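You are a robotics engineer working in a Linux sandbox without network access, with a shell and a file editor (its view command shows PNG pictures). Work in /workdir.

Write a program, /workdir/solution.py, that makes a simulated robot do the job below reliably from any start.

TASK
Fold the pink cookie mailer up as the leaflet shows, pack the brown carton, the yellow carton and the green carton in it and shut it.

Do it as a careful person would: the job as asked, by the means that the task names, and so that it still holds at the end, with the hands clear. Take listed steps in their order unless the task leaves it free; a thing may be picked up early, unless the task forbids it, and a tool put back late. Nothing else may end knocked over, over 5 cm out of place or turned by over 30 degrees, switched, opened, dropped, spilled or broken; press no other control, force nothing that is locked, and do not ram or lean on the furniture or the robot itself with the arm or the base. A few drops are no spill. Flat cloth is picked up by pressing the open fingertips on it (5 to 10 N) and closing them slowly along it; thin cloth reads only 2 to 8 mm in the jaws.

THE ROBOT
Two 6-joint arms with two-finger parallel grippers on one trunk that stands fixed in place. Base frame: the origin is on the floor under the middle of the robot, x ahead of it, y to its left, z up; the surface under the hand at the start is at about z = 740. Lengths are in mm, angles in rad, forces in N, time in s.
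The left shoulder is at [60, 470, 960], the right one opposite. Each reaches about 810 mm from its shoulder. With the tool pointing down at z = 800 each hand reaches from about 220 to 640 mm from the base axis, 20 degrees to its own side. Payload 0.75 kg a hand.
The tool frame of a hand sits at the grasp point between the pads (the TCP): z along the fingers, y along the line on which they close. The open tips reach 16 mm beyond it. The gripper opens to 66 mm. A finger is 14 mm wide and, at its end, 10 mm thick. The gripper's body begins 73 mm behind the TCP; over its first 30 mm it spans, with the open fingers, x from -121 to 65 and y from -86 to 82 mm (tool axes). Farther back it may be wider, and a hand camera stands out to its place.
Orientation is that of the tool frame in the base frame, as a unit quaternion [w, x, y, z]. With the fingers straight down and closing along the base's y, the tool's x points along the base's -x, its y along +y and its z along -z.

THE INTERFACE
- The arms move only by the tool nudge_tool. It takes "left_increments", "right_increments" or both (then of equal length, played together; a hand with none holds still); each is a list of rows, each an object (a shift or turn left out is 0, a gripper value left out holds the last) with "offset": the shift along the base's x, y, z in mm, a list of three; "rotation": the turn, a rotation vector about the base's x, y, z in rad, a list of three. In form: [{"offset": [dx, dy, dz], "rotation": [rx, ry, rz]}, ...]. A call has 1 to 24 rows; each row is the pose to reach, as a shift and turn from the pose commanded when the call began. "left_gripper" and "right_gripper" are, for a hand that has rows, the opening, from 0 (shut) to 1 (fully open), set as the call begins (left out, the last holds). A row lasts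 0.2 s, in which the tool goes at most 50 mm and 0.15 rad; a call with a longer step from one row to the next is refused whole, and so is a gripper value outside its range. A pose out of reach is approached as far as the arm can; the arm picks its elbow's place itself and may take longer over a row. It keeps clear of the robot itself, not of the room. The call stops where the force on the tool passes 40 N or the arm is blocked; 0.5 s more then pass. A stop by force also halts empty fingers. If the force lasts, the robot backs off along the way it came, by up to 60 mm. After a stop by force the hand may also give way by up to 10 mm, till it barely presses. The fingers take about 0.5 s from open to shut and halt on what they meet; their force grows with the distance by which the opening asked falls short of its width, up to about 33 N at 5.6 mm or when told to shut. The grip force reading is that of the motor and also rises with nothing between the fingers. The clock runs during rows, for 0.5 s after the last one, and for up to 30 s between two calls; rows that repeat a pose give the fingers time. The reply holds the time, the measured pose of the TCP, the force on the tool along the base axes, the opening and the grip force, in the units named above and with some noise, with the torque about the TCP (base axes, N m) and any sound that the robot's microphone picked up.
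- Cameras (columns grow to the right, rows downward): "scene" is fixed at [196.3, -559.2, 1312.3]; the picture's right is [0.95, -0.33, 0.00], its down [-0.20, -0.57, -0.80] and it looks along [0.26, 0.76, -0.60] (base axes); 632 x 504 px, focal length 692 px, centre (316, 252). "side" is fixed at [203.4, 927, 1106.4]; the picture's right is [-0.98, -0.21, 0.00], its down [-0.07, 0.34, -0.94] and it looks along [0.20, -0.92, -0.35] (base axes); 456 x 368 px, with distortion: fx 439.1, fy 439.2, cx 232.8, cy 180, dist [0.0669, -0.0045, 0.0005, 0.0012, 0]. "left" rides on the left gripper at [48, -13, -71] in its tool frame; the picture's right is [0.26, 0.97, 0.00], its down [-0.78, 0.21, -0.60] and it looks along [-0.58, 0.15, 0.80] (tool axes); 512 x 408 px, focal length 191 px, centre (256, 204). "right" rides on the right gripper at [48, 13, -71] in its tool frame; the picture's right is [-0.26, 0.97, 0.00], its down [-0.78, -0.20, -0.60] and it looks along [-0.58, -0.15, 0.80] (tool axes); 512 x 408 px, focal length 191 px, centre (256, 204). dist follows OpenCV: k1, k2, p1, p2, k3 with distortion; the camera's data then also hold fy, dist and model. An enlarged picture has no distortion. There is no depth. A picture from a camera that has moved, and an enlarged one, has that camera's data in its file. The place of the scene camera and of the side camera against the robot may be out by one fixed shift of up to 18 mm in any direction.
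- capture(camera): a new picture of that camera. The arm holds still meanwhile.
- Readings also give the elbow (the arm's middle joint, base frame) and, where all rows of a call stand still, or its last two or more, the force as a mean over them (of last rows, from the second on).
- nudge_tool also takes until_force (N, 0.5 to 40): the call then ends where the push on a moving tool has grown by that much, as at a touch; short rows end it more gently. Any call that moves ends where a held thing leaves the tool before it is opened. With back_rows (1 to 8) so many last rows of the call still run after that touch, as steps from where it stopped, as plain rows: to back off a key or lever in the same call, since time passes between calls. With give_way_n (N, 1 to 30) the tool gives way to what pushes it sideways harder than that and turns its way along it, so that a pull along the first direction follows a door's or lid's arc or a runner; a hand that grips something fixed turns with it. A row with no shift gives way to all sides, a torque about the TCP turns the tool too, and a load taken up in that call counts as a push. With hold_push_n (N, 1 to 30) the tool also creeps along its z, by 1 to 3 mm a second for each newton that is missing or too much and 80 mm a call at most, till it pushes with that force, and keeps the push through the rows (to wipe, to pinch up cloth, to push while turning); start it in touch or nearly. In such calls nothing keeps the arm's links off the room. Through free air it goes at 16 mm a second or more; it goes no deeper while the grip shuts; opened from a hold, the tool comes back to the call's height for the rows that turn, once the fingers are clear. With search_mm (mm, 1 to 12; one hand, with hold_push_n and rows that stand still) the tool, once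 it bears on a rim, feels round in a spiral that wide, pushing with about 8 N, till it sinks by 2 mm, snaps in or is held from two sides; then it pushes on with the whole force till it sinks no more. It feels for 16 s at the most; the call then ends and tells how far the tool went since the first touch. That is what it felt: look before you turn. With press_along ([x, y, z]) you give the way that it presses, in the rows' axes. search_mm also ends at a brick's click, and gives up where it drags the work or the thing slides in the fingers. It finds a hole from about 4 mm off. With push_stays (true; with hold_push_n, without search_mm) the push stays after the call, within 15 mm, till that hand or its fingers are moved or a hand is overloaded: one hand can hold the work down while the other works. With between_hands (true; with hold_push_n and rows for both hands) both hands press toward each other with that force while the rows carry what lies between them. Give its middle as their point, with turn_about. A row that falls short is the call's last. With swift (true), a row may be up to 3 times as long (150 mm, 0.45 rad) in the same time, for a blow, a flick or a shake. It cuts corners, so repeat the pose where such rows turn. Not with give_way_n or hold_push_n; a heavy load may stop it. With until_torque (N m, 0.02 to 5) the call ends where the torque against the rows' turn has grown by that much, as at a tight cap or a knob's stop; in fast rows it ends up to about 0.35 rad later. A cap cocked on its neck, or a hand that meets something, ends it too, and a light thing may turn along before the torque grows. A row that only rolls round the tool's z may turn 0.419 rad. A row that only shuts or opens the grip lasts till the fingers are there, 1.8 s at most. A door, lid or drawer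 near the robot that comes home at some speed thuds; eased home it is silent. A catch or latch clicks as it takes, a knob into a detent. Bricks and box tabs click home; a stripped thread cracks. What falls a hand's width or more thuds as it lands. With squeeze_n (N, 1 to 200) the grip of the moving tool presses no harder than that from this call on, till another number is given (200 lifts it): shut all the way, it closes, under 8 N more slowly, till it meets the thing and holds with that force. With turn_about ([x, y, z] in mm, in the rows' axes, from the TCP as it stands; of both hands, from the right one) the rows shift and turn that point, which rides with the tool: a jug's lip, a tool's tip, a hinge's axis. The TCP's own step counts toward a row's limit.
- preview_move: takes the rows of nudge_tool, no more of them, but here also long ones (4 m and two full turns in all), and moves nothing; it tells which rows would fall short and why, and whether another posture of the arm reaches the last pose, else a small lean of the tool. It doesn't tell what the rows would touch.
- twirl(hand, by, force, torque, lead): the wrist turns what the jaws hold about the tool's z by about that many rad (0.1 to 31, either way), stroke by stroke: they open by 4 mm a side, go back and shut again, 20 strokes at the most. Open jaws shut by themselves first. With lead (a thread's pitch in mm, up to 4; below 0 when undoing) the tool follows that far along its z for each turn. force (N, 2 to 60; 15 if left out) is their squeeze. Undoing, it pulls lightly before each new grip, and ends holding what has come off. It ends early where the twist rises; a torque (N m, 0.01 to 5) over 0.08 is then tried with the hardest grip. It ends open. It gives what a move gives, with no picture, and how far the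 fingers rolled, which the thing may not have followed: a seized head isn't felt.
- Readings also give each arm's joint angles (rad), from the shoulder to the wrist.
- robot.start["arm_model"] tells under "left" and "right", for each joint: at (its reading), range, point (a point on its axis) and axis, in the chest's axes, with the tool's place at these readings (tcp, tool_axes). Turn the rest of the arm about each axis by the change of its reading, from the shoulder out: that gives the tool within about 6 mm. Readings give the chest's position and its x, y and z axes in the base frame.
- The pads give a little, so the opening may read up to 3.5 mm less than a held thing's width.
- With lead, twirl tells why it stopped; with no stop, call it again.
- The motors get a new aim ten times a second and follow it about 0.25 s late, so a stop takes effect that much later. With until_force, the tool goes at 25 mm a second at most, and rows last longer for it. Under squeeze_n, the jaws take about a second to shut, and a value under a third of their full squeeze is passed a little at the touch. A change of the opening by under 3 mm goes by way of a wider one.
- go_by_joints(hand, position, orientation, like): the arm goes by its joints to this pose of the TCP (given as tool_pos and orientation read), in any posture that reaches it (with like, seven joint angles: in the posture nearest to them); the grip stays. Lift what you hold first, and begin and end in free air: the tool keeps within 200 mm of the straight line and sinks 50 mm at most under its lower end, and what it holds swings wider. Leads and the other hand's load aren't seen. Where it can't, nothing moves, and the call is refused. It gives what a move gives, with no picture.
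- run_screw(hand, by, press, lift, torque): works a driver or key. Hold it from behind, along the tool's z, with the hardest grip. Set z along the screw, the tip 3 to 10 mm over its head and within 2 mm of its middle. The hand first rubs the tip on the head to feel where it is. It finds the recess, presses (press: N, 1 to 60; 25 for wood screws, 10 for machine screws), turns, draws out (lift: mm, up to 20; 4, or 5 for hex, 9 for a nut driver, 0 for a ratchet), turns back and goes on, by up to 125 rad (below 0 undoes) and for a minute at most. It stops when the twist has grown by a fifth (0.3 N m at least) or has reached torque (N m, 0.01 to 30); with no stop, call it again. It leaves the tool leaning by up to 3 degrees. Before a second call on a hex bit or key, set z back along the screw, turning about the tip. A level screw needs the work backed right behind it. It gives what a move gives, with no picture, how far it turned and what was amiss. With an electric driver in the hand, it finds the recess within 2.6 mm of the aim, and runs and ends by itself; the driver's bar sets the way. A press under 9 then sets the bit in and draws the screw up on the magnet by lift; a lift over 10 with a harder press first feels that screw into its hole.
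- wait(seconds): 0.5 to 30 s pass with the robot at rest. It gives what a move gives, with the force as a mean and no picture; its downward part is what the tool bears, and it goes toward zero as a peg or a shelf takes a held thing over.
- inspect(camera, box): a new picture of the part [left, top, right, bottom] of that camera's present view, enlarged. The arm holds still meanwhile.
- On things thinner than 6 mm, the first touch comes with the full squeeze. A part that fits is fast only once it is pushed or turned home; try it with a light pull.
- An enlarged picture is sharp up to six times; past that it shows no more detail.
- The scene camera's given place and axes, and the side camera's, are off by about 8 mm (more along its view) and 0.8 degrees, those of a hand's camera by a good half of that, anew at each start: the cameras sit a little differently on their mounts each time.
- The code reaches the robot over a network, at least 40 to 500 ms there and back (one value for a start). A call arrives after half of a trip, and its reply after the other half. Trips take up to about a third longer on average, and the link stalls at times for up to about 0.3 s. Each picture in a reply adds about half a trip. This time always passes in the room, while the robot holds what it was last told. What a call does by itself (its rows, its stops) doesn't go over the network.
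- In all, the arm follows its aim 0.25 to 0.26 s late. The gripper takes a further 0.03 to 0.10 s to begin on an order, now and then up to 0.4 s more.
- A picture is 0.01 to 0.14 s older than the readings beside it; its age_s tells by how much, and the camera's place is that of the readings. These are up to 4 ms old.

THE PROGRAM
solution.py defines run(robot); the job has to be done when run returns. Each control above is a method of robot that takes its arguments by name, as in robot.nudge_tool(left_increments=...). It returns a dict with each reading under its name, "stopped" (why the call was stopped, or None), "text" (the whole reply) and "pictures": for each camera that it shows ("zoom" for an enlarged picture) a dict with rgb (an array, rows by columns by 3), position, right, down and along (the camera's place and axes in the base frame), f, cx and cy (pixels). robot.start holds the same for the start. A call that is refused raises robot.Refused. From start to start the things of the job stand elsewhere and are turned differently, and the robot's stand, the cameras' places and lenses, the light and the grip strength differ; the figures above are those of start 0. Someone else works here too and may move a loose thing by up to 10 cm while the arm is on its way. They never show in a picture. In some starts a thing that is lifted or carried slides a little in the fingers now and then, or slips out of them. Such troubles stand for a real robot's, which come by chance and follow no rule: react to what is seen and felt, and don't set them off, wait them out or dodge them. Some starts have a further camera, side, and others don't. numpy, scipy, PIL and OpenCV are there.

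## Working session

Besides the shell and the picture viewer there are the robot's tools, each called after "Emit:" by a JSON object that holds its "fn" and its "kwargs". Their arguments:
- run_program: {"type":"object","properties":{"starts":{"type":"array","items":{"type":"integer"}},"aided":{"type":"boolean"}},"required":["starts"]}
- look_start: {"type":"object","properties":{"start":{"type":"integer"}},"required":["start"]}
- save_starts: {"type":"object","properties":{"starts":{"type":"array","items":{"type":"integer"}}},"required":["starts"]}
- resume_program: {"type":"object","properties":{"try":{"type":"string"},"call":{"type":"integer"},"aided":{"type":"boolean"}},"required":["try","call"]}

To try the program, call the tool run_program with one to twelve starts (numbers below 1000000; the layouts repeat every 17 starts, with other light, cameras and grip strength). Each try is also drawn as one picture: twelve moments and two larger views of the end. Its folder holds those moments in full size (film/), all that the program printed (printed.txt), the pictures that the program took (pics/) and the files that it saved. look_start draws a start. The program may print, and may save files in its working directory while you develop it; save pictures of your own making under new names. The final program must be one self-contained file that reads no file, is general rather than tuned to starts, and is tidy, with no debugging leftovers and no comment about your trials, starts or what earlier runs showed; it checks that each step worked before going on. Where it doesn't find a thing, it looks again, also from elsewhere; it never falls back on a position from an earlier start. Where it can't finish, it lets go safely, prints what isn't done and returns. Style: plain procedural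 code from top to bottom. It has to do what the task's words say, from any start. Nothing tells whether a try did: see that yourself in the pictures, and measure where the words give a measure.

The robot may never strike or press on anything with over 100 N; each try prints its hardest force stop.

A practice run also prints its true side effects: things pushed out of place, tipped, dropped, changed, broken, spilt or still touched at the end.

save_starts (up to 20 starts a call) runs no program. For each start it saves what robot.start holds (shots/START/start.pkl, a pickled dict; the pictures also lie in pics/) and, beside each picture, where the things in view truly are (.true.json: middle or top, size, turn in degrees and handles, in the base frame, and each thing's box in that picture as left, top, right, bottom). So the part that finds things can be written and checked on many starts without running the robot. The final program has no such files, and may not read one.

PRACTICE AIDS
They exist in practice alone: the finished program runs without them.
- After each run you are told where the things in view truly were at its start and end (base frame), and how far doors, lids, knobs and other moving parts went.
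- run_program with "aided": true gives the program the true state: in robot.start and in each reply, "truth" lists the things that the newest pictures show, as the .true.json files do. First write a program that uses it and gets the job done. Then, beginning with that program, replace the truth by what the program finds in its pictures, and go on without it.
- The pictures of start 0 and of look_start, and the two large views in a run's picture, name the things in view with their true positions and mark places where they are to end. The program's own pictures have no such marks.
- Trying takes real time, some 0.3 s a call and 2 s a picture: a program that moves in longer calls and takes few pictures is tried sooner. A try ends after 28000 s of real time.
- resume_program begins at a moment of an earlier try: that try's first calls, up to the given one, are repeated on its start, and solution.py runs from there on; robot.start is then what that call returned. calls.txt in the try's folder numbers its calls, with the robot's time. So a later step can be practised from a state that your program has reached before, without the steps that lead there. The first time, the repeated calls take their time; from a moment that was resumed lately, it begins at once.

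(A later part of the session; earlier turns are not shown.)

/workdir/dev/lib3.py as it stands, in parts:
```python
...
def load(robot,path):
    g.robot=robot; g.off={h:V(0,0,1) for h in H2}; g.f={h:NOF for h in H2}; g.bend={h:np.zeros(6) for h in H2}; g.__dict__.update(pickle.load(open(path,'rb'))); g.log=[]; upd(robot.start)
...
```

```bash
cd /workdir/dev; cat ex.py; cat e.py
```

```text
def C(t,R,corner=V(0,0,14),f=NOF):
    R=g.B[1]@R; return tow(t)-R@corner,R,g.B[1]@f
def low(R):
    """the lowest corner of the shut fingertips"""
    return V(-7*np.sign(R[2,0])*(abs(R[2,0])>.03),-9.7*np.sign(R[2,1])*(abs(R[2,1])>.03),14)
def at(h,c): p,R=meas(h); return tob(p+R@c)
def hold(h,t,R,press=15):
    c=low(R); t=V(*t[:2],3.3)
    goj(h,C(t+V(0,0,40),R,c),grip=0); go(h,C(t+V(0,0,8),R,c),step=6); go(h,[C(t,R,c),C(t,R,c,V(0,0,-press))],step=3,free=False); show(h,'hold')
def see(tag='',t=(0,0,30),mm=260):
    zoom('scene',t,mm); angles(tag)
def catch(h,e,d,R,c,push=8,w=0,z=1):
    """bring corner c against the edge at e (outward normal d)"""
    Z=V(0,0,1); e=V(*e[:2],z)
    goj(h,C(e+d*10+Z*40,R,c),grip=w); go(h,C(e+d*9+Z*8,R,c),step=6); go(h,C(e+d*7+Z*3,R,c),step=2)
    go(h,[C(e+d*6,R,c,-Z*1.5),C(e,R,c,-Z*1.5),C(e-d*1.5,R,c,-Z*3-d*push)],step=2,free=False); show(h,'push')
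    return at(h,c)*V(1,1,0)+Z*z
Z=V(0,0,1)
def lean(az,tilt,roll=0): return rv(V(-sin(az),cos(az),0)*math.radians(tilt))@rz(roll)@DOWN
def yaw_of(R): return math.degrees(math.atan2(R[1,0],R[0,0]))
def mocked(): return getattr(g,'mock',0)
def refind():
    if not mocked(): see(); frame()
def drag(h,spot,x,y,yaw,press=8):
    R=lean(0,0,0); t=V(*spot,3.5); g.what='drag'
    goj(h,C(t+Z*40,R),grip=66); go(h,C(t+Z*8,R),step=6); go(h,[C(t,R),C(t,R,f=-Z*press)],step=3,free=False); show(h,'press')
    (p0,R0),a0=g.B,yaw_of(g.B[1]); p1=V(x,y,p0[2]); W=[]
    for k in np.linspace(0,1,6)[1:]: g.B=(p0+(p1-p0)*k,rz(a0+(yaw-a0)*k)); W.append(C(t,R,f=-Z*press))
    go(h,W,step=8,free=False); show(h,'dragged'); go(h,[C(t,R),C(t+Z*8,R)],step=4,free=False); go(h,C(t+Z*70,R))
def held(h,W,step=3,press=25,k=.8):
    """h follows W while the other hand holds the blank down and takes the push"""
    o=OTHER[h]; A=path(h,W,step); p,R=g.aim[o]
    return rows({h:A,o:[(p,R,-w[2]*V(k,k,0)-Z*press) for w in A]},free=False)
def ring(H,axis,e,Rf,c,ff,a0,a1):
    W=[]
    for b in np.linspace(a0,a1,max(2,int(abs(a1-a0)/5)+1))[1:]:
        Q=rv(axis*math.radians(b)); W.append(C(H+Q@((e(b) if callable(e) else e)-H),Rf(b),c(b) if callable(c) else c,Q@ff(b)))
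    return W
def scoop(h,H,d,L,R,top,push=9,lift=4.5,press=22,tries=3):
    """lift the flat panel's edge at H+d*L by the friction of the pad; returns the angle reached"""
    c=V(low(R)[0],33*np.sign(R[:,1]@d),14); e=(H+d*L)*V(1,1,0)+Z; axis=np.cross(d,Z); H=H*V(1,1,0)+Z*1.2
    for k in range(tries):
        (go if k else goj)(h,C(e+d*9+Z*35,R,c),grip=66); go(h,C(e+d*8+Z*7,R,c),step=7); go(h,C(e+d*7+Z*3,R,c),step=2); settle(h)
        go(h,[C(e+d*7,R,c),C(e+d*7,R,c,-Z*5)],step=2,free=False); a=at(h,c); print('down',a,g.B[1].T@force(h))
        held(h,[C(e,R,c,-Z*5-d*3),C(e-d*1.5,R,c,-Z*4-d*push)],3,press); a=at(h,c); print('push',a,g.B[1].T@force(h))
        if (a-e)@d<-7: held(h,[C(a+Z*20,R,c)],8,press); continue
        held(h,ring(H,axis,lambda b:e-d*1.5,lambda b:R,c,lambda b:-d*push+Z*min(lift,b*lift/12),0,top),4,press)
        r=at(h,c)-H; ang=math.degrees(math.atan2(r[2],r@d)); print('lifted',ang,math.hypot(r[2],r@d),g.B[1].T@force(h))
        if math.hypot(r[2],r@d)>L-8: return ang,c
        held(h,[C(at(h,c)+Z*10,R,c)],8,press)
    raise SystemError('no scoop')
def fine(*names): return ' '.join('%s=%.1f%s'%(short(k),g.T[k]['now'],'' if g.T[k]['n']>=g.n-1 else '?') for k in names)
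def arc_state(h,c,H,d):
    r=at(h,c)-H; return math.degrees(math.atan2(r[2],r@d)),math.hypot(r[2],r@d)
def both(W,step=8,**kw): return rows({h:path(h,W[h],step) for h in H2},**kw)
def goj2(goal,grip=None): return rows({h:jpath(h,goal[h]) for h in H2},grip)
def unhold(h,up=60):
    p,R=g.aim[h]; go(h,[(p,R),(p+Z*10,R)],step=4,free=False); go(h,(p+Z*up,R))
def drag2(x,y,yaw,press=13):
    g.what='drag'; T={h:V(25,SIDE[h]*175,3.3) for h in H2}; p0,a0=g.B[0],yaw_of(g.B[1]); p1=V(x,y,p0[2])
    R={h:lean(SIDE[h]*90,15,-SIDE[h]*90) for h in H2}; c={h:low(R[h]) for h in H2}
    def all_(dz,f=NOF): return {h:C(T[h]+Z*dz,R[h],c[h],f) for h in H2}
    goj2(all_(60),{h:0 for h in H2}); both({h:[w] for h,w in all_(8).items()},12)
    A=all_(0); B=all_(0,-Z*press); both({h:[A[h],B[h]] for h in H2},3,free=False)
    g.B=(p1,rz(yaw)); E=all_(0); d={h:(E[h][0]-A[h][0]) for h in H2}; f={h:d[h]/max(norm(d[h]),10)*.4*press-Z*press for h in H2}; W={h:[] for h in H2}
    for k in np.linspace(0,1,6):
        g.B=(p0+(p1-p0)*k,rz(a0+(yaw-a0)*k))
        for h,w in all_(0).items(): W[h].append((*w[:2],f[h]))
    both(W,9,free=False); both({h:[all_(0,-Z*press)[h],all_(0)[h],all_(10)[h]] for h in H2},5,free=False); both({h:[w] for h,w in all_(70).items()},30)
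def lid_up(top=90,push=7):
    h='left'; d=V(.94,.345,0); e=V(194.8,101.7,1.); H=V(51.4,0,1.2); axis=V(0,-1,0); g.what='lid'
    Rf=lambda b:rz(21)@ry(3)@lean(90,np.interp(b,[25,60],[15,25]),-90); R=Rf(0); c=V(low(R)[0],33*np.sign(R[:,1]@d),14)
    goj(h,C(e+d*9+Z*35,R,c),grip=66); go(h,C(e+d*8+Z*7,R,c),step=7); go(h,C(e+d*7+Z*3,R,c),step=2); settle(h)
    go(h,[C(e+d*7,R,c),C(e+d*7,R,c,-Z*5)],step=2,free=False); print('down',at(h,c),g.B[1].T@force(h))
    held(h,[C(e,R,c,-Z*6-d*3),C(e-d*1.5,R,c,-Z*6-d*push)],3,22); print('push',at(h,c),g.B[1].T@force(h))
    held(h,[C(e-d*1.5,R,c,-Z*22-d*push)],3,22); print('press',at(h,c),g.B[1].T@force(h)); see('',(120,40,60),170)
    a0=0
    for a in (3,10,18,25,45,60,75,top):
        held(h,ring(H,axis,lambda b:e-d*np.interp(b,[55,80],[1.5,12]),Rf,c,lambda b:-d*np.interp(b,[10,30,55,80],[push,4,3,0])+Z*min(2,b/3),a0,a),5,22); a0=a
        see('',(120,40,60),170); w,l,k=(g.T.get(n,{'now':0})['now'] for n in ('back wall','lid','left lid wing'))
        print(a,at(h,c),'at %.1f r %.1f'%arc_state(h,c,H,V(1,0,0)),g.B[1].T@force(h),'edge z %.1f'%(58*sin(w)+85.4*sin(w+l)+19.5*sin(k)*cos(w+l)))
        if g.T['back wall']['now']<a*.3-1 and not mocked(): return
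    held(h,ring(H,axis,lambda b:e-d*12,Rf,c,lambda b:NOF,top,25),12,22); see('',(120,40,60),170)
def wall_pose(h,wall,v=-40,s=27,tilt=12):
    """h's fingertips on the front wall, s above its crease"""
    Q=ry(wall-90); return C(V(-51.4,0,1.2)+Q@V(0,v,s),Q@lean(90*SIDE[h],tilt,90*SIDE[h]))
def tilted(f,theta,v):
    """f() with the box frame rolled about its line at v"""
    B=g.B; Q=rx(theta); g.B=(tow(V(0,v,0)-Q@V(0,v,0)),B[1]@Q); w=f(); g.B=B; return w
def pinch_front(h,wall=80):
    g.what='pinch'; v=62*SIDE[h]; p,R,_=wall_pose(h,wall,v)
    goj(h,(p-R[:,2]*70,R),grip=50); go(h,(p,R),step=12); settle(h); go(h,[(p,R)],grip=0,free=False); show(h,'pinched')
def side_wall(h):
    s=SIDE[h]; o=OTHER[h]; v=-62*s; g.what='side'; wall=73
    def T(vv,z,tilt,w=0): return C(V(12,s*vv,z),lean(90*s,tilt,-s*(180-2*tilt)),V(0,0,14))
    goj(h,T(265,90,45),grip=0)
    go(o,[tilted(lambda:wall_pose(o,80,v),s*k,-s*213) for k in (0,4,8,12)],step=10,free=False)
    go(h,[T(240,45,45),T(196,42,45)],step=15)
    rows({h:line(T(196,42,45),T(175,35,45),n=8),o:[tilted(lambda:wall_pose(o,wall+k*.6,v),s*k,-s*213) for k in np.linspace(12,0,9)[1:]]},free=False); see('down')
    for w in ((150,35,45),(130,38,45),(115,44,35),(104,48,22)): go(h,T(*w),step=8,free=False); see(str(w))
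    go(o,wall_pose(o,90,v),step=6,free=False); see('upright'); save('under')
    go(h,[T(106,70,10),T(108,92,0)],step=8,free=False); see('up')
    go(h,[T(126,92,0)],grip=52,free=False); see('open'); save('open')
    for b in (20,45,70,90):
        go(h,T(26+90-42*sin(b),60+np.interp(b,[0,90],[32,42])*cos(b),0),step=8,free=False); see('roll %d'%b,(0,60*s,40),130)
    for z in (45,30,18):
        go(h,T(74,z,0),step=8,free=False); see('down %d'%z,(0,60*s,40),130); show(h)
    save('rolled')
    for w,c in ((36,80),(22,85),(12,89),(0,90)):
        go(h,T(c,18,0),grip=w,step=3,free=False); see('shut %d'%w,(0,60*s,40),130); show(h)
    go(h,[T(90,18,0)],grip=30,free=False); go(h,T(90,90,0)); see('free',(0,60*s,40),130); save('side')
def recover():
    for h in H2: g.cmd[h]=read(h); g.aim[h]=meas(h); g.q[h]=jq(h); g.s[h]=np.zeros(6); g.bend[h]=np.zeros(6); g.f[h]=NOF
def main(robot):
    load(robot,'/workdir/runs/064_start12/state_look.pkl'); g.tolerate=1; g.leaf=630; g.ang={'front':90,'fearL':90,'outerL':90,'topL':70,'innerL':108}
    go('right',C(V(0,-20,70),lean(-90,45,90))); h='left'; R=lean(90,5,-170)
    def rep(t): zoom('right',(0,86,3),22); cap('scene'); print(t,fine('left outer wall','left wall top','left inner wall','front wall'),at(h,V(0,0,14)),g.B[1].T@force(h),g.r[h+'_grip_width'])
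    goj(h,C(V(0,130,110),R),grip=0); go(h,C(V(0,89,70),R),step=10); settle(h)
    for f in (0,8,16,26):
        go(h,C(V(0,89,63),R,f=-Z*f),step=3,free=False); rep('press %d'%f)
    go(h,C(V(0,89,85),R),step=6); rep('off'); save('pressed')
```

```bash
cd /workdir/dev; cat model.py vis1.py cal2.py coll.py mock.py mk.sh chk.py sh.sh sheet.py top2.py
```

```text
import cv2
T_CARD=2.7
def mirror(pts): return pts+[(u,-v) for u,v in pts[::-1]]
def build_panels():
    """name -> (parent, point on the crease, crease axis, outline) in the flat blank's frame"""
    ear=[(54.3,90),(54.3,133.3),(58.2,137.2),(90.9,137.2),(105.3,111.7),(106.8,90)]
    P={'base':(None,None,None,mirror([(-51.4,93.2),(51.4,93.2)])),
       'front':('base',(-51.4,0),(0,1),mirror([(-51.4,90),(-108.8,90),(-108.8,10.5),(-101,7.5),(-98,0)])),
       'back':('base',(51.4,0),(0,-1),mirror([(51.4,90),(109.4,90)])),
       'lid':('back',(109.4,0),(0,-1),mirror([(109.4,82.6),(201.3,82.6),(201.4,84),(208.8,84)])),
       'tuck':('lid',(208.8,0),(0,-1),mirror([(208.8,78.4),(237,78.4),(244.8,77.2),(253.8,71.2),(257.7,65.2),(259.6,56.8)]))}
    for n,s in (('L',1),('R',-1)):
        f=lambda pts,k=1:[(k*u,s*v) for u,v in pts]
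        P['fear'+n]=('front',(0,s*90),(s,0),f(ear,-1))
        P['bear'+n]=('back',(0,s*90),(s,0),f(ear))
        P['wing'+n]=('lid',(0,s*82.2),(s,0),f([(111.6,82.6),(113.7,93.7),(119.7,104.2),(130.2,114.7),(141.6,123.7),(153.3,131.2),(183.9,131.2),(201.3,84),(201.3,82.6)]))
        P['outer'+n]=('base',(0,s*93.2),(s,0),f([(-51.4,93.2),(-52.5,99.7),(-52.5,151.6),(52.5,151.6),(52.5,99.7),(51.4,93.2)]))
        P['top'+n]=('outer'+n,(0,s*151.4),(s,0),f([(-48.3,151.6),(-48,158.3),(48,158.3),(48.3,151.6)]))
        P['inner'+n]=('top'+n,(0,s*158.3),(s,0),f([(-48,158.3),(-45,213.3),(-9,213.3),(-7.5,216.3),(7.5,216.3),(9,213.3),(45,213.3),(48,158.3)]))
    return P
PANELS=build_panels()
def panel_frames(ang):
    F={'base':(np.eye(3),np.zeros(3))}
    for n,(par,pt,ax,_) in PANELS.items():
        if par:
            R0,t0=F[par]; o=V(*pt,T_CARD/2); Q=rv(V(*ax,0)*math.radians(ang.get(n,0)))
            F[n]=(R0@Q,t0+R0@(o-Q@o))
    return F
def rim_points(step=5):
    """points on the cut edges of the flat blank: (panel, point, outward normal)"""
    out=[]; polys={n:np.array(p[3],np.float32) for n,p in PANELS.items()}
    for n,poly in polys.items():
        for a,b in zip(poly,np.roll(poly,-1,0)):
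            L=np.linalg.norm(b-a)
            if L<5: continue
            nr=V(b[1]-a[1],a[0]-b[0])/L
            if cv2.pointPolygonTest(poly,tuple(map(float,(a+b)/2+nr*.3)),False)>0: nr=-nr
            k=max(1,int(L/step))
            for i in range(k):
                p=a+(b-a)*(i+.5)/k
                if all(cv2.pointPolygonTest(o,tuple(map(float,p+nr*1.)),False)<0 for o in polys.values()):
                    slit=any(cv2.pointPolygonTest(o,tuple(map(float,p+nr*5.)),False)>0 for o in polys.values())
                    out.append((n,V(*p,T_CARD),V(*nr,0),slit))
    return out
RIM=rim_points()
def magenta(rgb):
    f=rgb.astype(np.float32); return f[...,0]+f[...,2]-2*f[...,1]
def sample(im,q): return cv2.remap(im,(q[...,0]-.5).astype(np.float32),(q[...,1]-.5).astype(np.float32),cv2.INTER_LINEAR,borderMode=cv2.BORDER_REPLICATE)
from scipy.optimize import least_squares
def cam_axes(c): return np.array([c['right'],c['down'],c['along']])
def pinkness(rgb):
    f=cv2.GaussianBlur(rgb.astype(np.float32),(0,0),.7); return (f[...,0]+f[...,2]-2*f[...,1])/(f.sum(2)+150)
def edge_hits(img,q,n,span,half=1.5):
    """strongest fall of img along n near each q: offset, strength, value before"""
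    k=int(round(half*4)); s=np.arange(-span-half,span+half+.01,.25)
    m=sample(img,q[:,None]+n[:,None]*s[None,:,None]); d=m[:,:-2*k]-m[:,2*k:]
    j=d.argmax(1); i=np.arange(len(j))
    w=np.clip(d-.7*d[i,j][:,None],0,None)*(abs(np.arange(d.shape[1])-j[:,None])<8)
    return (w*s[k:-k]).sum(1)/(w.sum(1)+1e-9),d[i,j],m[i,j]
def in_view(c,X,q,m=3):
    H,W=c['rgb'].shape[:2]
    return ((X-c['position'])@c['along']>20)&(q[...,0]>m)&(q[...,0]<W-m)&(q[...,1]>m)&(q[...,1]<H-m)
def image_normals(c,X,T,N):
    q=proj(c,X); t=proj(c,X+T*.5)-q; n=np.stack([t[:,1],-t[:,0]],1)
    n*=np.sign((n*(proj(c,X+N*.5)-q)).sum(1))[:,None]
    return q,n/(np.linalg.norm(n,axis=1)[:,None]+1e-9)
def finger_offset(c,p,R,w):
    """where the fingertips truly are in the camera's view: shift in tool axes"""
    Y=-cv2.GaussianBlur(c['rgb'].astype(np.float32).mean(2),(0,0),.7); X=[];T=[];N=[]
    for s in (1,-1):
        a=V(4.9,s*(w/2+1.2),15); b=V(4.9,s*w/2,15); d=V(-4.9,s*w/2,15)
        for P0,P1 in ((a+V(*FS[:2],-1)*[1,s,1]*11,a),(b,d),(d,d+V(*FS[2:],-1)*[1,s,1]*16)):
            t=(P1-P0)/np.linalg.norm(P1-P0)
            for k in np.linspace(.08,.92,10): X.append(P0+(P1-P0)*k); T.append(t); N.append(X[-1]-V(0,s*(w/2+3.5),6))
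    X,T,N=(np.array(v)@R.T for v in (X,T,N)); X+=p; z=c['f']/190
    def score(o):
        q,n=image_normals(c,X+R@o,T,N); return np.minimum(sample(Y,(q-2.2*z*n)[None])-sample(Y,(q+2.2*z*n)[None]),40).mean()
    side=R.T@np.array([c['right'],c['down'],c['along']]).T
    o=max((side@V(a,b,d) for a in np.arange(-10,10.1,1.25) for b in np.arange(-10,10.1,1.25) for d in (-6,0,6)),key=score)
    for span in (3,1.5,1):
        q,n=image_normals(c,X+R@o,T,N); off,st,_=edge_hits(Y,q,n,span*z); ok=(st>12)&in_view(c,X,q); tgt=q+n*off[:,None]
        r=least_squares(lambda x:((proj(c,X+R@x)-tgt)*n).sum(1)[ok]/z,o,loss='cauchy',f_scale=.3); o=r.x
    return o,(abs(r.fun)<.5).sum()/len(X),np.median(abs(r.fun))
FS=[.204,.452,-.398,.105]
PT=np.array([r[1] for r in RIM if not r[3]]); NR=np.array([r[2] for r in RIM if not r[3]]); TG=np.cross(NR,[0,0,1])
def fit_flat(c,R,t,coarse=9):
    M=pinkness(c['rgb']); Y=c['rgb'].astype(np.float32).mean(2); C=c['position']
    dark=Y<.45*np.median(Y[M>.06]) if (M>.06).any() else Y<60
    dark=cv2.dilate(cv2.morphologyEx(dark.astype(np.uint8),cv2.MORPH_OPEN,np.ones((9,9))),np.ones((5,5))).astype(np.float32)
    starts=[(R,t)]
    if coarse:
        S=cv2.GaussianBlur(np.where(dark>0,0,np.where((M>.035),1.,-1.)).astype(np.float32),(0,0),2)
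        Xi=(PT-NR*6)[::2]@R.T+t; Xo=(PT+NR*8)[::2]@R.T+t; ks=np.arange(-coarse,coarse+.1,1.5); A=cam_axes(c); piv=C+60*c['along']
        W=np.radians([(a,b,d) for a in ks for b in ks for d in ks[::2]])@A; Q=Rot.from_rotvec(W).as_matrix()
        def val(X):
            X=np.einsum('kij,nj->kni',Q,X-C)+C; q=proj(c,X); return sample(S,q)*in_view(c,X,q)
        a,b=val(Xi),val(Xo); sc=(np.minimum(a,-b)).sum(1); starts=[]
        for k in np.argsort(-sc)[:3]: starts.append((Q[k]@R,Q[k]@(t-C)+C))
    best=None
    for R,t in starts:
        for sp in (10,7,5,3,2,1.5):
            X=PT@R.T+t; q,n=image_normals(c,X,TG@R.T,NR@R.T); off,st,before=edge_hits(M,q,n,sp); tgt=q+n*off[:,None]
            ok=in_view(c,X,q)&(st>.025)&(before>.04)&(sample(dark,tgt[None])[0]<.5)
            if ok.sum()<20: break
            cen=X[ok].mean(0); Xk=X[ok]-cen
            r=least_squares(lambda x:np.r_[((proj(c,Xk@rv(x[3:]/200).T+cen+x[:3])-tgt[ok])*n[ok]).sum(1),x*.02],np.zeros(6),loss='cauchy',f_scale=max(.4,sp/5))
            Qk=rv(r.x[3:]/200); R=Qk@R; t=Qk@(t-cen)+cen+r.x[:3]
        else:
            good=(abs(r.fun[:-6])<.6).sum()
            if best is None or good>best[2]:
                J=r.jac[:-6]; best=(R,t,good,ok.sum(),J,cen)
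    return best
def finger_marks(w):
    X=[];T=[];N=[]
    for s in (1,-1):
        a=V(4.9,s*(w/2+1.2),15); b=V(4.9,s*w/2,15); d=V(-4.9,s*w/2,15)
        for P0,P1 in ((a+V(*FS[:2],-1)*[1,s,1]*11,a),(b,d),(d,d+V(*FS[2:],-1)*[1,s,1]*16)):
            t=(P1-P0)/np.linalg.norm(P1-P0)
            for k in np.linspace(.08,.92,10): X.append(P0+(P1-P0)*k); T.append(t); N.append(X[-1]-V(0,s*(w/2+3.5),6))
    return np.array(X),np.array(T),np.array(N)
def blank_hits(c,R,t,span):
    M=pinkness(c['rgb']); Y=c['rgb'].astype(np.float32).mean(2)
    dark=Y<.45*np.median(Y[M>.06]) if (M>.06).any() else Y<60
    dark=cv2.dilate(cv2.morphologyEx(dark.astype(np.uint8),cv2.MORPH_OPEN,np.ones((9,9))),np.ones((5,5))).astype(np.float32)
    X=PT@R.T+t; q,n=image_normals(c,X,TG@R.T,NR@R.T); off,st,before=edge_hits(M,q,n,span); tgt=q+n*off[:,None]
    ok=in_view(c,X,q)&(st>.025)&(before>.04)&(sample(dark,tgt[None])[0]<.5)
    return PT[ok],n[ok],tgt[ok]
def finger_hits(c,p,R,w):
    o=finger_offset(c,p,R,w)[0]; X,T,N=finger_marks(w); z=c['f']/190
    Y=-cv2.GaussianBlur(c['rgb'].astype(np.float32).mean(2),(0,0),.7)
    W=(X+o)@R.T+p; q,n=image_normals(c,W,T@R.T,N@R.T); off,st,_=edge_hits(Y,q,n,z); ok=(st>12)&in_view(c,W,q)
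    return X[ok],n[ok]/z,(q+n*off[:,None])[ok]
SIG=np.r_[.015,.015,.015,.05,.05,.08,5,5,5,.01,.01,.01,1,1,1.5]
def bundle(views):
    t0,R0=g.B
    def res(x):
        out=[x[:15]/SIG*.7,x[15:30]/SIG*.7,x[30:]/V(50,50,2,20)*.7]; Rb=rz(x[33])@R0; tb=t0+x[30:33]
        for v in views:
            k=x[:15] if v['h']=='left' else x[15:30]; c=hand_cam(v['h'],v['q'],v['c'],k); X,n,tgt=v['hits']
            t,R=tfk(v['h'],v['q'],k) if v['fing'] else (tb,Rb)
            out.append(((proj(c,X@R.T+t)-tgt)*n).sum(1)*(1 if v['fing'] else .5))
        return np.concatenate(out)
    r=least_squares(res,np.r_[g.k['left'],g.k['right'],0,0,0,0],loss='soft_l1',f_scale=.5,x_scale=np.r_[SIG,SIG,10,10,2,1],max_nfev=25); x=r.x
    g.k={'left':x[:15],'right':x[15:30]}; g.B=(t0+x[30:33],rz(x[33])@R0)
    for h in H2: g.aim[h]=meas(h)
    print('bundle',np.median(abs(r.fun))*2,x[30:]); [print('  ',k[:6]*1000,k[6:9],k[9:12]*1000,k[12:]) for k in g.k.values()]
def snap(h,box=None):
    r=cap(h) if box is None else call('inspect',camera=h,box=box)
    return hand_cam(h,jq(h),list(r['pictures'].values())[0],g.k[h])
def feasible(h,p,R,q=None,m=.12):
    q=tik(h,p,R,g.q[h] if q is None else q); rg=g.range[h]
    return norm(tfk(h,q)[0]-p)<.2 and (q>rg[:,0]+m).all() and (q<rg[:,1]-m).all() and q[2]>.3
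def park(h): return V(330,SIDE[h]*380,1010),DOWN
def calibrate():
    rng=np.random.default_rng(1); views=[]
    for h in H2:
        s=SIDE[h]; go(OTHER[h],park(OTHER[h])); go(h,(V(330,s*100+30,960),DOWN))
        for tilt,lean,roll in [(0,0,0),(40,10,40),(15,-30,85),(-20,10,60),(10,-40,0),(45,-15,-40),(15,15,-85),(-15,-25,-50)]:
            for tries in range(2000):
                j=rng.normal(size=3)*tries/30
                R=rx(-s*(tilt+j[0]))@ry(lean+j[1])@rz(s*roll+j[2])@DOWN
                p=g.B[0]+V(rng.uniform(-80,100),s*rng.uniform(-80,220),rng.uniform(100,140))
                pts=[p+R@V(x,y,z) for x,y,z in [(-125,0,-110),(-125,0,-150),(65,0,-70),(0,90,-73),(0,-90,-73),(0,0,-220),(0,33,15),(0,-33,15)]]
                if any(a[2]<800 or (a[0]<230 and a[2]<890) or a[0]>590 for a in pts): continue
                c=p+R@g.mount[h][0]; d=R@V(-.3,s*.08,.95); hit=tob(c+d*(740-c[2])/d[2])
                if -50<hit[0]<150 and abs(hit[1])<130 and solve(h,p,R) is not None and solve(h,p,R)[4]>.3: break
            goj(h,(p,R)); c=snap(h); q=jq(h); b=fit_flat(c,g.B[1],g.B[0])
            if b: views.append(dict(h=h,q=q,c=c,fing=0,hits=blank_hits(c,b[0],b[1],1.5)))
            if tilt in (0,10): views.append(dict(h=h,q=q,c=c,fing=1,hits=finger_hits(c,*meas(h),g.r[h+'_grip_width'])))
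        c=snap(h,[170,120,345,260]); views.append(dict(h=h,q=jq(h),c=c,fing=1,hits=finger_hits(c,*meas(h),g.r[h+'_grip_width'])))
        goj(h,(V(330,s*100+30,960),DOWN))
    bundle(views)
def overlay(c,name,ang={},hands=()):
    im=cv2.resize(c['rgb'],None,fx=2,fy=2,interpolation=cv2.INTER_CUBIC)[...,::-1].copy(); F=panel_frames(ang)
    def poly(X,col):
        X=np.concatenate([np.linspace(a,b,max(2,int(norm(a-b)/3))) for a,b in zip(X,np.roll(X,-1,0))]); ok=(X-c['position'])@c['along']>10
        for q in proj(c,X[ok])*2: cv2.circle(im,(int(np.clip(q[0],-9,9999)),int(np.clip(q[1],-9,9999))),1,col,-1)
    for n,p in PANELS.items(): poly(tow(np.array([V(*a,T_CARD) for a in p[3]])@F[n][0].T+F[n][1]),(0,255,0))
    for h in hands:
        p,R=meas(h); w=g.r[h+'_grip_width']/2
        for s in (1,-1): poly(np.array([V(7,s*w,13.8),V(-7,s*w,13.8),V(-7,s*(w+9.7),13.8),V(7,s*(w+9.7),13.8)])@R.T+p,(0,255,255))
    cv2.imwrite('ov_%s.png'%name,im)
def hand_boxes(h,w):
    B=[]
    for s in (1,-1):
        for z0,z1,x0,x1,t in ((0,14,-9,8,9.7),(-15,0,-15,11,13),(-32,-15,-22,15,19),(-57,-32,-30,27,27),(-73,-57,-22,20,27)):
            B.append(('tip' if z1==14 else 'finger',(x0,min(s*w/2,s*(w/2+t)),z0),(x1,max(s*w/2,s*(w/2+t)),z1)))
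    y=-13*SIDE[h]
    return B+[('rail',(-24,-82,-97),(20,82,-73)),('plate',(-42,-82,-101),(32,82,-95)),('cam',(20,y-13,-93),(65,y+13,-68)),('d405',(-121,-23,-138),(-68,23,-93)),('mount',(-70,-20,-136),(-40,20,-112)),('body',(-44,-24,-132),(16,24,-86)),('wrist',(-32,-32,-235),(32,32,-130))]
def box_points(lo,hi,step=9):
    ax=[np.linspace(a,b,max(2,math.ceil((b-a)/step)+1)) for a,b in zip(lo,hi)]; X=np.stack(np.meshgrid(*ax),-1).reshape(-1,3)
    return X[((X==lo)|(X==hi)).sum(1)>=2]
_HP={}
def hand_points(h,w):
    k=(h,round(w))
    if k not in _HP:
        B=hand_boxes(h,w); X=[box_points(np.array(b[1],float),np.array(b[2],float)) for b in B]; _HP[k]=(np.vstack(X),np.concatenate([[b[0]]*len(x) for b,x in zip(B,X)]))
    return _HP[k]
def to_boxes(X,B):
    lo=np.array([b[1] for b in B]); hi=np.array([b[2] for b in B]); d=np.maximum(lo-X[:,None],X[:,None]-hi)
    return np.linalg.norm(np.maximum(d,0),axis=2)+np.minimum(d.max(2),0)
_PP={}
for n_,p_ in PANELS.items():
    poly_=np.array(p_[3],np.float32); lo_,hi_=poly_.min(0),poly_.max(0)
    pts_=[(u,v) for u in np.arange(lo_[0]+3,hi_[0],6) for v in np.arange(lo_[1]+3,hi_[1],6) if cv2.pointPolygonTest(poly_,(float(u),float(v)),False)>0]
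    pts_+=[tuple(x) for a,b in zip(poly_,np.roll(poly_,-1,0)) for x in np.linspace(a,b,max(2,int(norm(a-b)/4)))]
    _PP[n_]=np.c_[np.array(pts_),np.full(len(pts_),1.2)]
def clearance(pose,w,ang,only=None):
    """pose: hand -> (p,R). Returns {pair: distance}"""
    out={}; F=panel_frames(ang); W={}
    for h in pose:
        X,N=hand_points(h,w[h]); W[h]=X@pose[h][1].T+pose[h][0]
    for h in pose:
        if only and h not in only: continue
        X,N=hand_points(h,w[h]); p,R=pose[h]; B=hand_boxes(h,w[h]); o=OTHER[h]; m=N!='tip'
        i=W[h][m][:,2].argmin()
        if N[m][i]!='finger' or W[h][m][i,2]<741: out[h[0]+':'+N[m][i]+'-table']=W[h][m][i,2]-742.5
        d=to_boxes(W[h],[('',(-200,-560,775),(187,560,848))])[:,0]; out[h[0]+':'+N[d.argmin()]+'-stand']=d.min()
        d=(getattr(g,'leaf',600)+(W[h][:,2]-740)*.25-W[h][:,0]); out[h[0]+':'+N[d.argmin()]+'-leaflet']=d.min()
        if o in pose:
            for a,b in ((h,o),(o,h)):
                Bb=hand_boxes(b,w[b]); d=to_boxes((W[a]-pose[b][0])@pose[b][1],Bb); i,j=np.unravel_index(d.argmin(),d.shape); nm={a:hand_points(a,w[a])[1][i],b:Bb[j][0]}
                k='l:%s-r:%s'%(nm['left'],nm['right']); out[k]=min(out.get(k,99),d.min())
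        for n,X in _PP.items():
            d=to_boxes((tow(X@F[n][0].T+F[n][1])-p)@R,B).min(0)-1.2
            for j in np.where(d<6)[0]:
                if abs(F[n][0][2,2])>.999 and F[n][1][2]<1 and B[j][0] in('tip','finger'): continue
                k=h[0]+':'+B[j][0]+'-'+n; out[k]=min(out.get(k,99),d[j])
    return out
def vet(ps):
    n=max(len(v) for v in ps.values()); worst={}; ang=getattr(g,'ang',{}); A=getattr(g,'ang_path',None); g.ang_path=None
    for i in sorted(set(np.linspace(0,n-1,min(n,14)).round().astype(int))):
        pose={h:(ps[h][min(i,len(ps[h])-1)][:2] if h in ps else g.aim[h]) for h in H2}
        for k,d in clearance(pose,g.w,ang|(A((i+1)/n) if A else {}),ps).items():
            if d<(12 if '-r:' in k or 'stand' in k or 'leaflet' in k else 6 if 'table' in k else 3) and d<worst.get(k,(99,))[0]: worst[k]=(d,i)
    if A: g.ang=ang|A(1)
    if worst: print('   VET',g.n,getattr(g,'what',''),' '.join('%s %.0f@%d/%d'%(k,d,i,n) for k,(d,i) in worst.items()))
    for h,v in ps.items():
        q=g.q[h]; rg=g.range[h]
        for i,w in enumerate(v):
            q2=tik(h,w[0],w[1],q)
            if norm(tfk(h,q2)[0]-w[0])>.5 or (q2<rg[:,0]+.05).any() or (q2>rg[:,1]-.05).any() or q2[2]<.2 or np.abs(q2-q).max()>.35: print('   REACH',g.n,getattr(g,'what',''),h,i,n,np.round(q2,2).tolist()); break
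            q=q2
_rows=rows
def rows(ps,grip=None,**kw):
    if grip: g.w.update(grip)
    if getattr(g,'mock',0): vet(ps)
    return _rows(ps,grip,**kw)
"""Runs solution.py on an ideal kinematic robot: only for vetting paths."""
import sys,pickle,numpy as np
ns={}; exec(compile(open('/workdir/solution.py').read(),'solution.py','exec'),ns); g=ns['g']; g.mock=1
from scipy.spatial.transform import Rotation as Rot
class R:
    Refused=Exception
    def __init__(s): s.start=pickle.load(open('/workdir/shots/12/start.pkl','rb')); s.t=0
    def reply(s):
        r=dict(s.start); r['text']=''; r['t']=s.t
        for h in ns['H2']:
            q=ns['tik'](h,*g.aim[h],g.q[h]); p,M=ns['fk'](h,q); x,y,z,w=Rot.from_matrix(M).as_quat()
            r[h+'_tool_pos']=p; r[h+'_orientation']=[w,x,y,z]; r[h+'_joint angles']=np.insert(q,2,0); r[h+'_grip_width']=g.w[h]
        return r
    def nudge_tool(s,**k): s.t+=.9+.2*len(k.get('left_increments') or k['right_increments']); return s.reply()
    def inspect(s,**k): s.t+=.4; return s.reply()
    capture=wait=go_by_joints=inspect
import os; os.chdir('/tmp'); r=R()
ld=ns['load']
def load(robot,path): ld(robot,path); g.mock=1; ns['upd'](robot.reply())
ns['load']=load; ns['show']=ns['angles']=lambda *a,**k:None
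ns['main'](r); print('mock time %.0f s, calls %d'%(r.t,g.n))
#!/bin/bash
cd /workdir/dev; cat "$@" > /workdir/solution.py; python3 chk.py
import dis,builtins,types,sys
src=open('/workdir/solution.py').read(); code=compile(src,'solution.py','exec'); ns={}; exec(code,ns)
def walk(c):
    for i in dis.get_instructions(c):
        if i.opname=='LOAD_GLOBAL' and i.argval not in ns and not hasattr(builtins,i.argval): print('UNDEFINED',i.argval,'in',c.co_name)
    for k in c.co_consts:
        if isinstance(k,types.CodeType): walk(k)
walk(code)
#!/bin/bash
# sheet of the pictures of the newest (or given) run: sh.sh cols width [run] [pattern]
cd /workdir; d=${3:-$(ls -d runs/*/ | tail -1)}; python3 dev/sheet.py v/a.png ${1:-4} ${2:-400} $(ls $d/pics/*${4:-}*.png | grep -v '/000_' | tail -${5:-24})
import sys
from PIL import Image, ImageDraw
def sheet(files,out,cols=3,w=632,labels=None):
    ims=[Image.open(f).convert('RGB') for f in files]
    h=max(int(i.height*w/i.width) for i in ims)
    rows=(len(ims)+cols-1)//cols
    S=Image.new('RGB',(cols*w,rows*h))
    for k,i in enumerate(ims):
        i=i.resize((w,int(i.height*w/i.width)),Image.LANCZOS)
        d=ImageDraw.Draw(i); d.text((3,3),labels[k] if labels else '/'.join(files[k].split('/')[-3:]),fill=(255,255,0))
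        S.paste(i,((k%cols)*w,(k//cols)*h))
    S.save(out)
if __name__=='__main__':
    sheet(sys.argv[4:],sys.argv[1],int(sys.argv[2]),int(sys.argv[3]))
import json,sys
exec(open('lib3.py').read()); exec(open('model.py').read())
tiles=[]
for s in range(17):
    st=pickle.load(open(f'../shots/{s}/start.pkl','rb')); c=st['pictures']['scene']
    ys,xs=np.meshgrid(np.arange(520,-600,-2.6),np.arange(760,120,-2.6)); X=np.stack([xs,ys,xs*0+740],-1)
    c={k:np.array(v) for k,v in c.items()}; q=proj(c,X).astype(np.float32); im=cv2.remap(c['rgb'],q[...,0],q[...,1],cv2.INTER_LINEAR)[...,::-1].copy()
    px=lambda x,y:(int((520-y)/2.6),int((760-x)/2.6))
    for x in (200,400,550): cv2.line(im,px(x,520),px(x,-600),(0,255,255),1)
    for y in (300,0,-300): cv2.line(im,px(760,y),px(120,y),(0,255,255),1)
    import glob
    T={}
    for f in glob.glob(f'../shots/{s}/**/*.true.json',recursive=True):
        d=json.load(open(f)); d=d if isinstance(d,list) else d.get('things',d)
        for t in d: T[t['name']]=t
    print(s,[(k[0],*map(int,v['centre'][:2])) for k,v in T.items() if 'carton' in k and 'centre' in v],'|',sorted([tuple(map(int,v['centre'][1::-1])) for k,v in T.items() if 'carton' not in k and 'mailer' not in k and 'centre' in v and v['centre'][1]<0])[-2:])
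    cv2.putText(im,str(s),(5,25),0,.9,(0,0,255),2); tiles.append(im)
tiles+=[tiles[0]*0]*3
cv2.imwrite('../v/a.png',np.vstack([np.hstack(tiles[i:i+4]) for i in range(0,20,4)]))
```

```bash
cd /workdir; ls runs | tail -30; cat runs/065_start12/printed.txt; ls runs/065_start12 runs/065_start12/pics; ls start0/pics; python3 -c "
import json;d=json.load(open('shots/12/pics/000_scene.true.json'));print(json.dumps(d)[:3000])" 2>/dev/null || ls shots/12 shots/12/pics
```

```text
036_start12
037_start12
038_start12
039_start12
040_start12
041_start12
042_start12
043_start12
044_start12
045_start12
046_start12
047_start12
048_start12
049_start12
050_start12
051_start12
052_start12
053_start12
054_start12
055_start12
056_start12
057_start12
058_start12
059_start12
060_start12
061_start12
062_start12
063_start12
064_start12
065_start12
press 0 low=89.8 lwt=69.8 liw=108.5 fw=90.0 [ 0.2 89.9 64.5] [ 0.9 -0.7  2.6] 0.0
press 8 low=89.7 lwt=70.1 liw=108.1 fw=89.9 [-0.  90.7 62.4] [ 2.7 -1.3  6.7] 0.0
press 16 low=89.7 lwt=70.5 liw=107.6 fw=89.6 [-0.2 91.  62. ] [ 3.9 -2.1 15.3] 0.0
press 26 low=89.7 lwt=70.8 liw=107.1 fw=89.3 [-0.2 91.  61.7] [ 4.9 -2.5 28.6] 0.0
off low=89.7 lwt=70.2 liw=107.6 fw=89.2 [ 2.8 90.4 86.3] [-0.3 -0.2 -3.1] 0.0
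SAVED pressed call 250 t 499.4
runs/065_start12:
calls.txt
film
film.png
log.pkl
pics
printed.txt
solution.py
state_pressed.pkl

runs/065_start12/pics:
283_zoom.json
283_zoom.png
291_zoom.json
291_zoom.png
293_scene.json
293_scene.png
295_zoom.json
295_zoom.png
296_scene.json
296_scene.png
298_zoom.json
298_zoom.png
299_scene.json
299_scene.png
301_zoom.json
301_zoom.png
302_scene.json
302_scene.png
304_zoom.json
304_zoom.png
305_scene.json
305_scene.png
000_left.json
000_left.png
000_right.json
000_right.png
000_scene.json
000_scene.png
000_side.json
000_side.png
{"time_s": 0.0, "things": [{"name": "pink cookie mailer", "centre": [359.0, 110.0, 741.0], "size": [186.0, 103.0, 3.0], "yaw": -81.0, "tilt": 0, "foot_top_z": [740.0, 743.0], "box": [299, 272, 401, 370]}, {"name": "brown carton", "centre": [499.0, -126.0, 754.0], "size": [40.0, 72.0, 28.0], "yaw": -180.0, "tilt": 0, "foot_top_z": [740.0, 768.0], "box": [323, 190, 359, 227]}, {"name": "pink cookie mailer inside", "top": [363.0, 111.0, 743.0], "size": [142.0, 76.0], "yaw": -81.0}, {"name": "yellow carton", "centre": [381.0, -163.0, 754.0], "size": [40.0, 72.0, 28.0], "yaw": 39.0, "tilt": 0, "foot_top_z": [740.0, 768.0], "box": [391, 198, 424, 234]}, {"name": "green carton", "centre": [273.0, -218.0, 754.0], "size": [40.0, 72.0, 28.0], "yaw": 24.0, "tilt": 0, "foot_top_z": [740.0, 768.0], "box": [459, 199, 488, 235]}, {"name": "orange star disc", "centre": [368.0, -436.0, 760.0], "size": [48.0, 48.0, 5.0], "yaw": -90.0, "tilt": 0, "foot_top_z": [758.0, 763.0], "box": [449, 144, 472, 157]}, {"name": "blue clover disc", "centre": [448.0, -436.0, 760.0], "size": [48.0, 48.0, 5.0], "yaw": -90.0, "tilt": 0, "foot_top_z": [758.0, 763.0]}, {"name": "pink cookie mailer right inner wall", "centre": [386.0, -74.0, 741.0], "handles":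 [[390.0, -94.0, 741.0]], "moves": "turns", "axis": [-0.99, -0.15, 0.0], "pivot": [382.0, -46.0, 741.0], "now": -0.0, "shut_open": [90.0, 0.0], "box": [354, 232, 414, 261]}, {"name": "wooden disc rest", "centre": [368.0, -436.0, 749.0], "size": [60.0, 230.0, 18.0], "yaw": -90.0, "tilt": 0, "foot_top_z": [740.0, 758.0], "box": [405, 140, 513, 178]}, {"name": "yellow flower disc", "centre": [288.0, -436.0, 760.0], "size": [48.0, 48.0, 5.0], "yaw": -90.0, "tilt": 0, "foot_top_z": [758.0, 763.0], "box": [486, 153, 507, 166]}, {"name": "pink cookie mailer right wall top", "centre": [382.0, -43.0, 741.0], "moves": "turns", "axis": [-0.99, -0.15, 0.0], "pivot": [381.0, -39.0, 741.0], "now": -0.0, "shut_open": [90.0, 0.0], "box": [352, 249, 408, 264]}, {"name": "pink cookie mailer front wall", "centre": [279.0, 99.0, 741.0], "moves": "turns", "axis": [-0.15, 0.99, 0.0], "pivot": [308.0, 103.0, 741.0], "now": 0.0, "shut_open": [90.0, 0.0], "box": [369, 287, 436, 381]}, {"name": "red press knob", "centre": [543.0, -436.0, 754.0], "size": [36.0, 36.0, 28.0], "yaw": -90.0, "tilt": 0, "foot_top_z": [740.0, 768.0], "box": [377, 127, 394, 143]}, {"name": "pink cookie mailer left front ear", "centre": [264.0, 210.0, 741.0], "handles": [[265.0, 227.0, 741.0]], "moves": "turns", "axis": [0.99, 0.15, 0.0], "pivot": [265.0, 187.0, 741.0], "now": -0.0, "shut_open": [90.0, 0.0], "box": [362, 369, 408, 404]}, {"name": "pink cookie mailer right outer wall", "centre": [377.0, -11.0, 741.0], "moves": "turns", "axis": [-0.99, -0.15, 0.0], "pivot": [373.0, 18.0, 741.0], "now": -0.0, "shut_open": [90.0, 0.0], "box": [340, 251, 410, 286]}, {"name": "pink cookie mailer right front ear", "centre": [297.0, -12.0, 741.0], "handles": [[304.0, -29.0, 741.0]], "moves"
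```

View /workdir/start0/pics/000_scene.png

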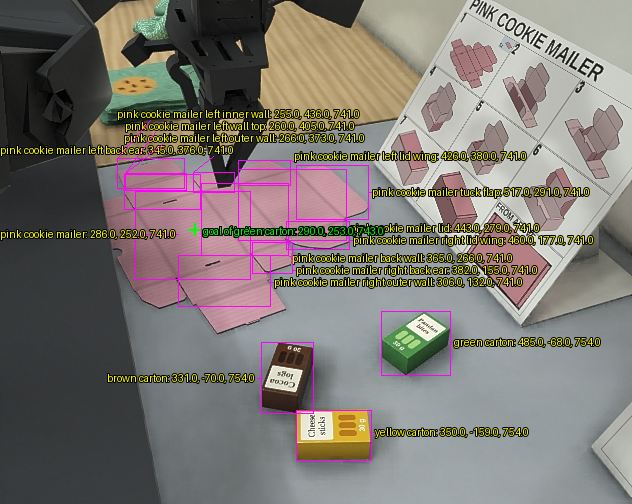

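View /workdir/runs/065_start12/film.png

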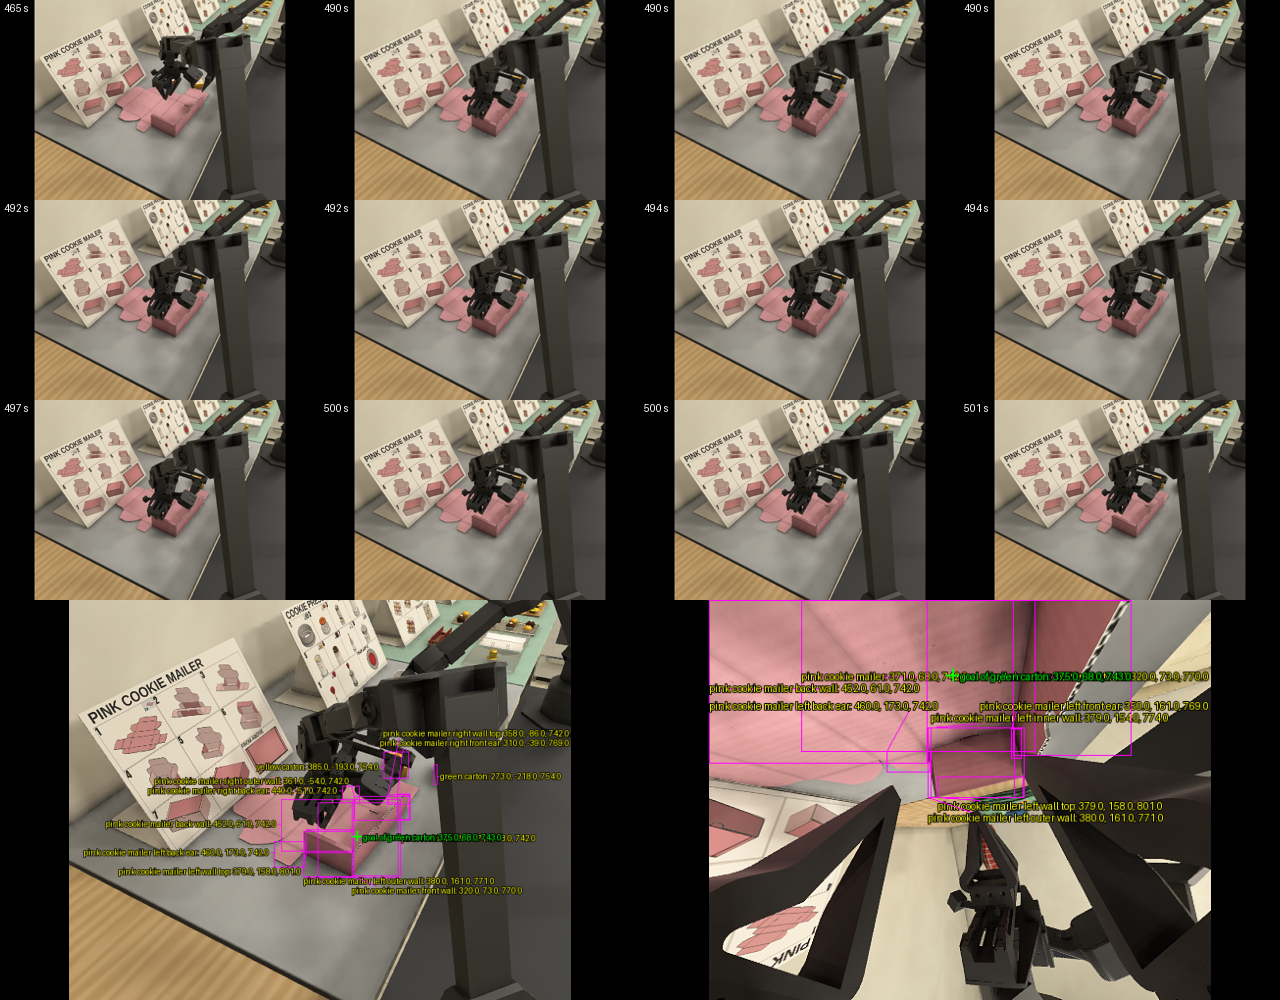

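View /workdir/runs/065_start12/pics/304_zoom.png

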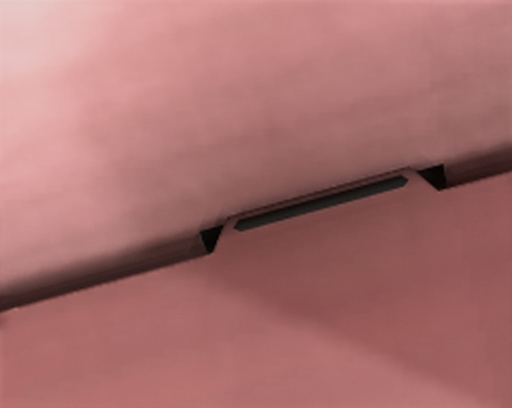

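```bash
cd /workdir; cat runs/063_start12/printed.txt | cut -c1-420; tail -22 runs/063_start12/calls.txt | cut -c1-200; python3 -c "
import pickle;d=pickle.load(open('shots/12/start.pkl','rb'));print(list(d.keys()));print(d['text'][:3000])"; grep -il -E 'click|sound|thud' runs/*/printed.txt
```

```text
 310.6, 1159.4]
right_tool_pos: [315.7, 12.2, 783.6]
right_orientation: [-0.06, 0.689, 0.717, 0.089]
right_contact_force: [1.3, 1.9, 3.8]
right_wrist_torque: [-0.34, 0.06, 0.0]
right_grip_width: 2.4
right_grasp_force: 33.2
right_joint angles: [1.058, 0.761, 0.0, 1.361, 0.098, 0.817, 2.529]
right_elbow: [183.8, -251.4, 1136.6]
left joints allow a turn about the tool's z of: [0.698, -5.411]
chest position: [-0.2, 0.2, 959.8]
chest axes: [[1.0, 0.0, 0.0001], [0.0, 1.0, 0.0], [-0.0001, 0.0, 1.0]]
stopped in row 2 (left hand): the held thing left the tool; the commanded pose is now the measured one
210 shut ANG fw=90 lfe=90 liw=110 low=90 lwt=70 [375.0, 67.0, 742.0] -5.0 0
210  l tip [14.8 87.2 23.8] err [ 2.7 -0.7  2.8] F [-4.5  4.3 -0.2] w 8.3 32.8 
212 opened ANG fw=90 lfe=90 liw=109 low=90 lwt=70 [375.0, 67.0, 742.0] -5.0 0
214 free ANG fw=90 lfe=90 liw=108 low=90 lwt=70 [375.0, 67.0, 742.0] -5.0 0
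217 released ANG fw=90 lfe=90 liw=108 low=90 lwt=70 [375.0, 67.0, 741.0] -5.0 0
221 later ANG fw=90 lfe=90 liw=108 low=90 lwt=70 [375.0, 67.0, 741.0] -5.0 0
SAVED left call 221 t 465.0
200 425.1 s nudge_tool
201 425.5 s inspect
202 426.9 s nudge_tool
203 427.2 s inspect
204 428.8 s nudge_tool
205 429.2 s inspect
206 430.6 s nudge_tool
207 430.9 s inspect
208 433.1 s nudge_tool
209 434.6 s nudge_tool
210 434.9 s inspect
211 436.4 s nudge_tool
212 436.9 s inspect
213 438.5 s nudge_tool
214 438.8 s inspect
215 440.6 s nudge_tool
216 442.0 s nudge_tool
217 442.3 s inspect
218 443.7 s nudge_tool
219 444.1 s capture
220 465.0 s wait
221 465.3 s inspect
['stopped', 'text', 't', 'left_tool_pos', 'left_orientation', 'left_contact_force', 'left_wrist_torque', 'left_grip_width', 'left_grasp_force', 'left_joint angles', 'left_elbow', 'right_tool_pos', 'right_orientation', 'right_contact_force', 'right_wrist_torque', 'right_grip_width', 'right_grasp_force', 'right_joint angles', 'right_elbow', 'chest position', 'chest axes', 'pictures', 'arm_model']
t: 0.0
left_tool_pos: [267.0, 114.0, 1070.0]
left_orientation: [-0.003, 0.0, 1.0, 0.005]
left_contact_force: [-0.4, 0.1, 0.5]
left_wrist_torque: [0.01, -0.02, 0.02]
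left_grip_width: 65.7
left_grasp_force: 0.0
left_joint angles: [1.044, 0.192, 0.0, 1.292, 0.002, 1.672, 1.044]
left_elbow: [118.7, 370.4, 1242.9]
right_tool_pos: [382.7, -246.6, 991.5]
right_orientation: [-0.004, 0.0, 1.0, -0.003]
right_contact_force: [0.9, 0.6, 1.1]
right_wrist_torque: [0.0, 0.01, 0.02]
right_grip_width: 66.0
right_grasp_force: 0.1
right_joint angles: [0.606, 0.138, 0.0, 1.627, -0.002, 1.389, 0.606]
right_elbow: [142.3, -415.5, 1249.6]
chest position: [-0.1, 0.2, 959.8]
chest axes: [[1.0, 0.0, 0.0], [0.0, 1.0, 0.0], [0.0, 0.0, 1.0]]
```

```bash
cd /workdir; cat runs/064_start12/printed.txt | cut -c1-300; ls runs/064_start12/pics/*.png; python3 dev/sheet.py v/a.png 3 512 $(ls runs/064_start12/pics/*.png | tail -6)
```

```text
223  ANG fw=90 lfe=90? liw=108 low=90 lwt=70 [375.0, 67.0, 741.0] -5.0 0
SAVED look call 229 t 478.2
runs/064_start12/pics/273_zoom.png
runs/064_start12/pics/275_zoom.png
runs/064_start12/pics/280_zoom.png
runs/064_start12/pics/281_zoom.png
```

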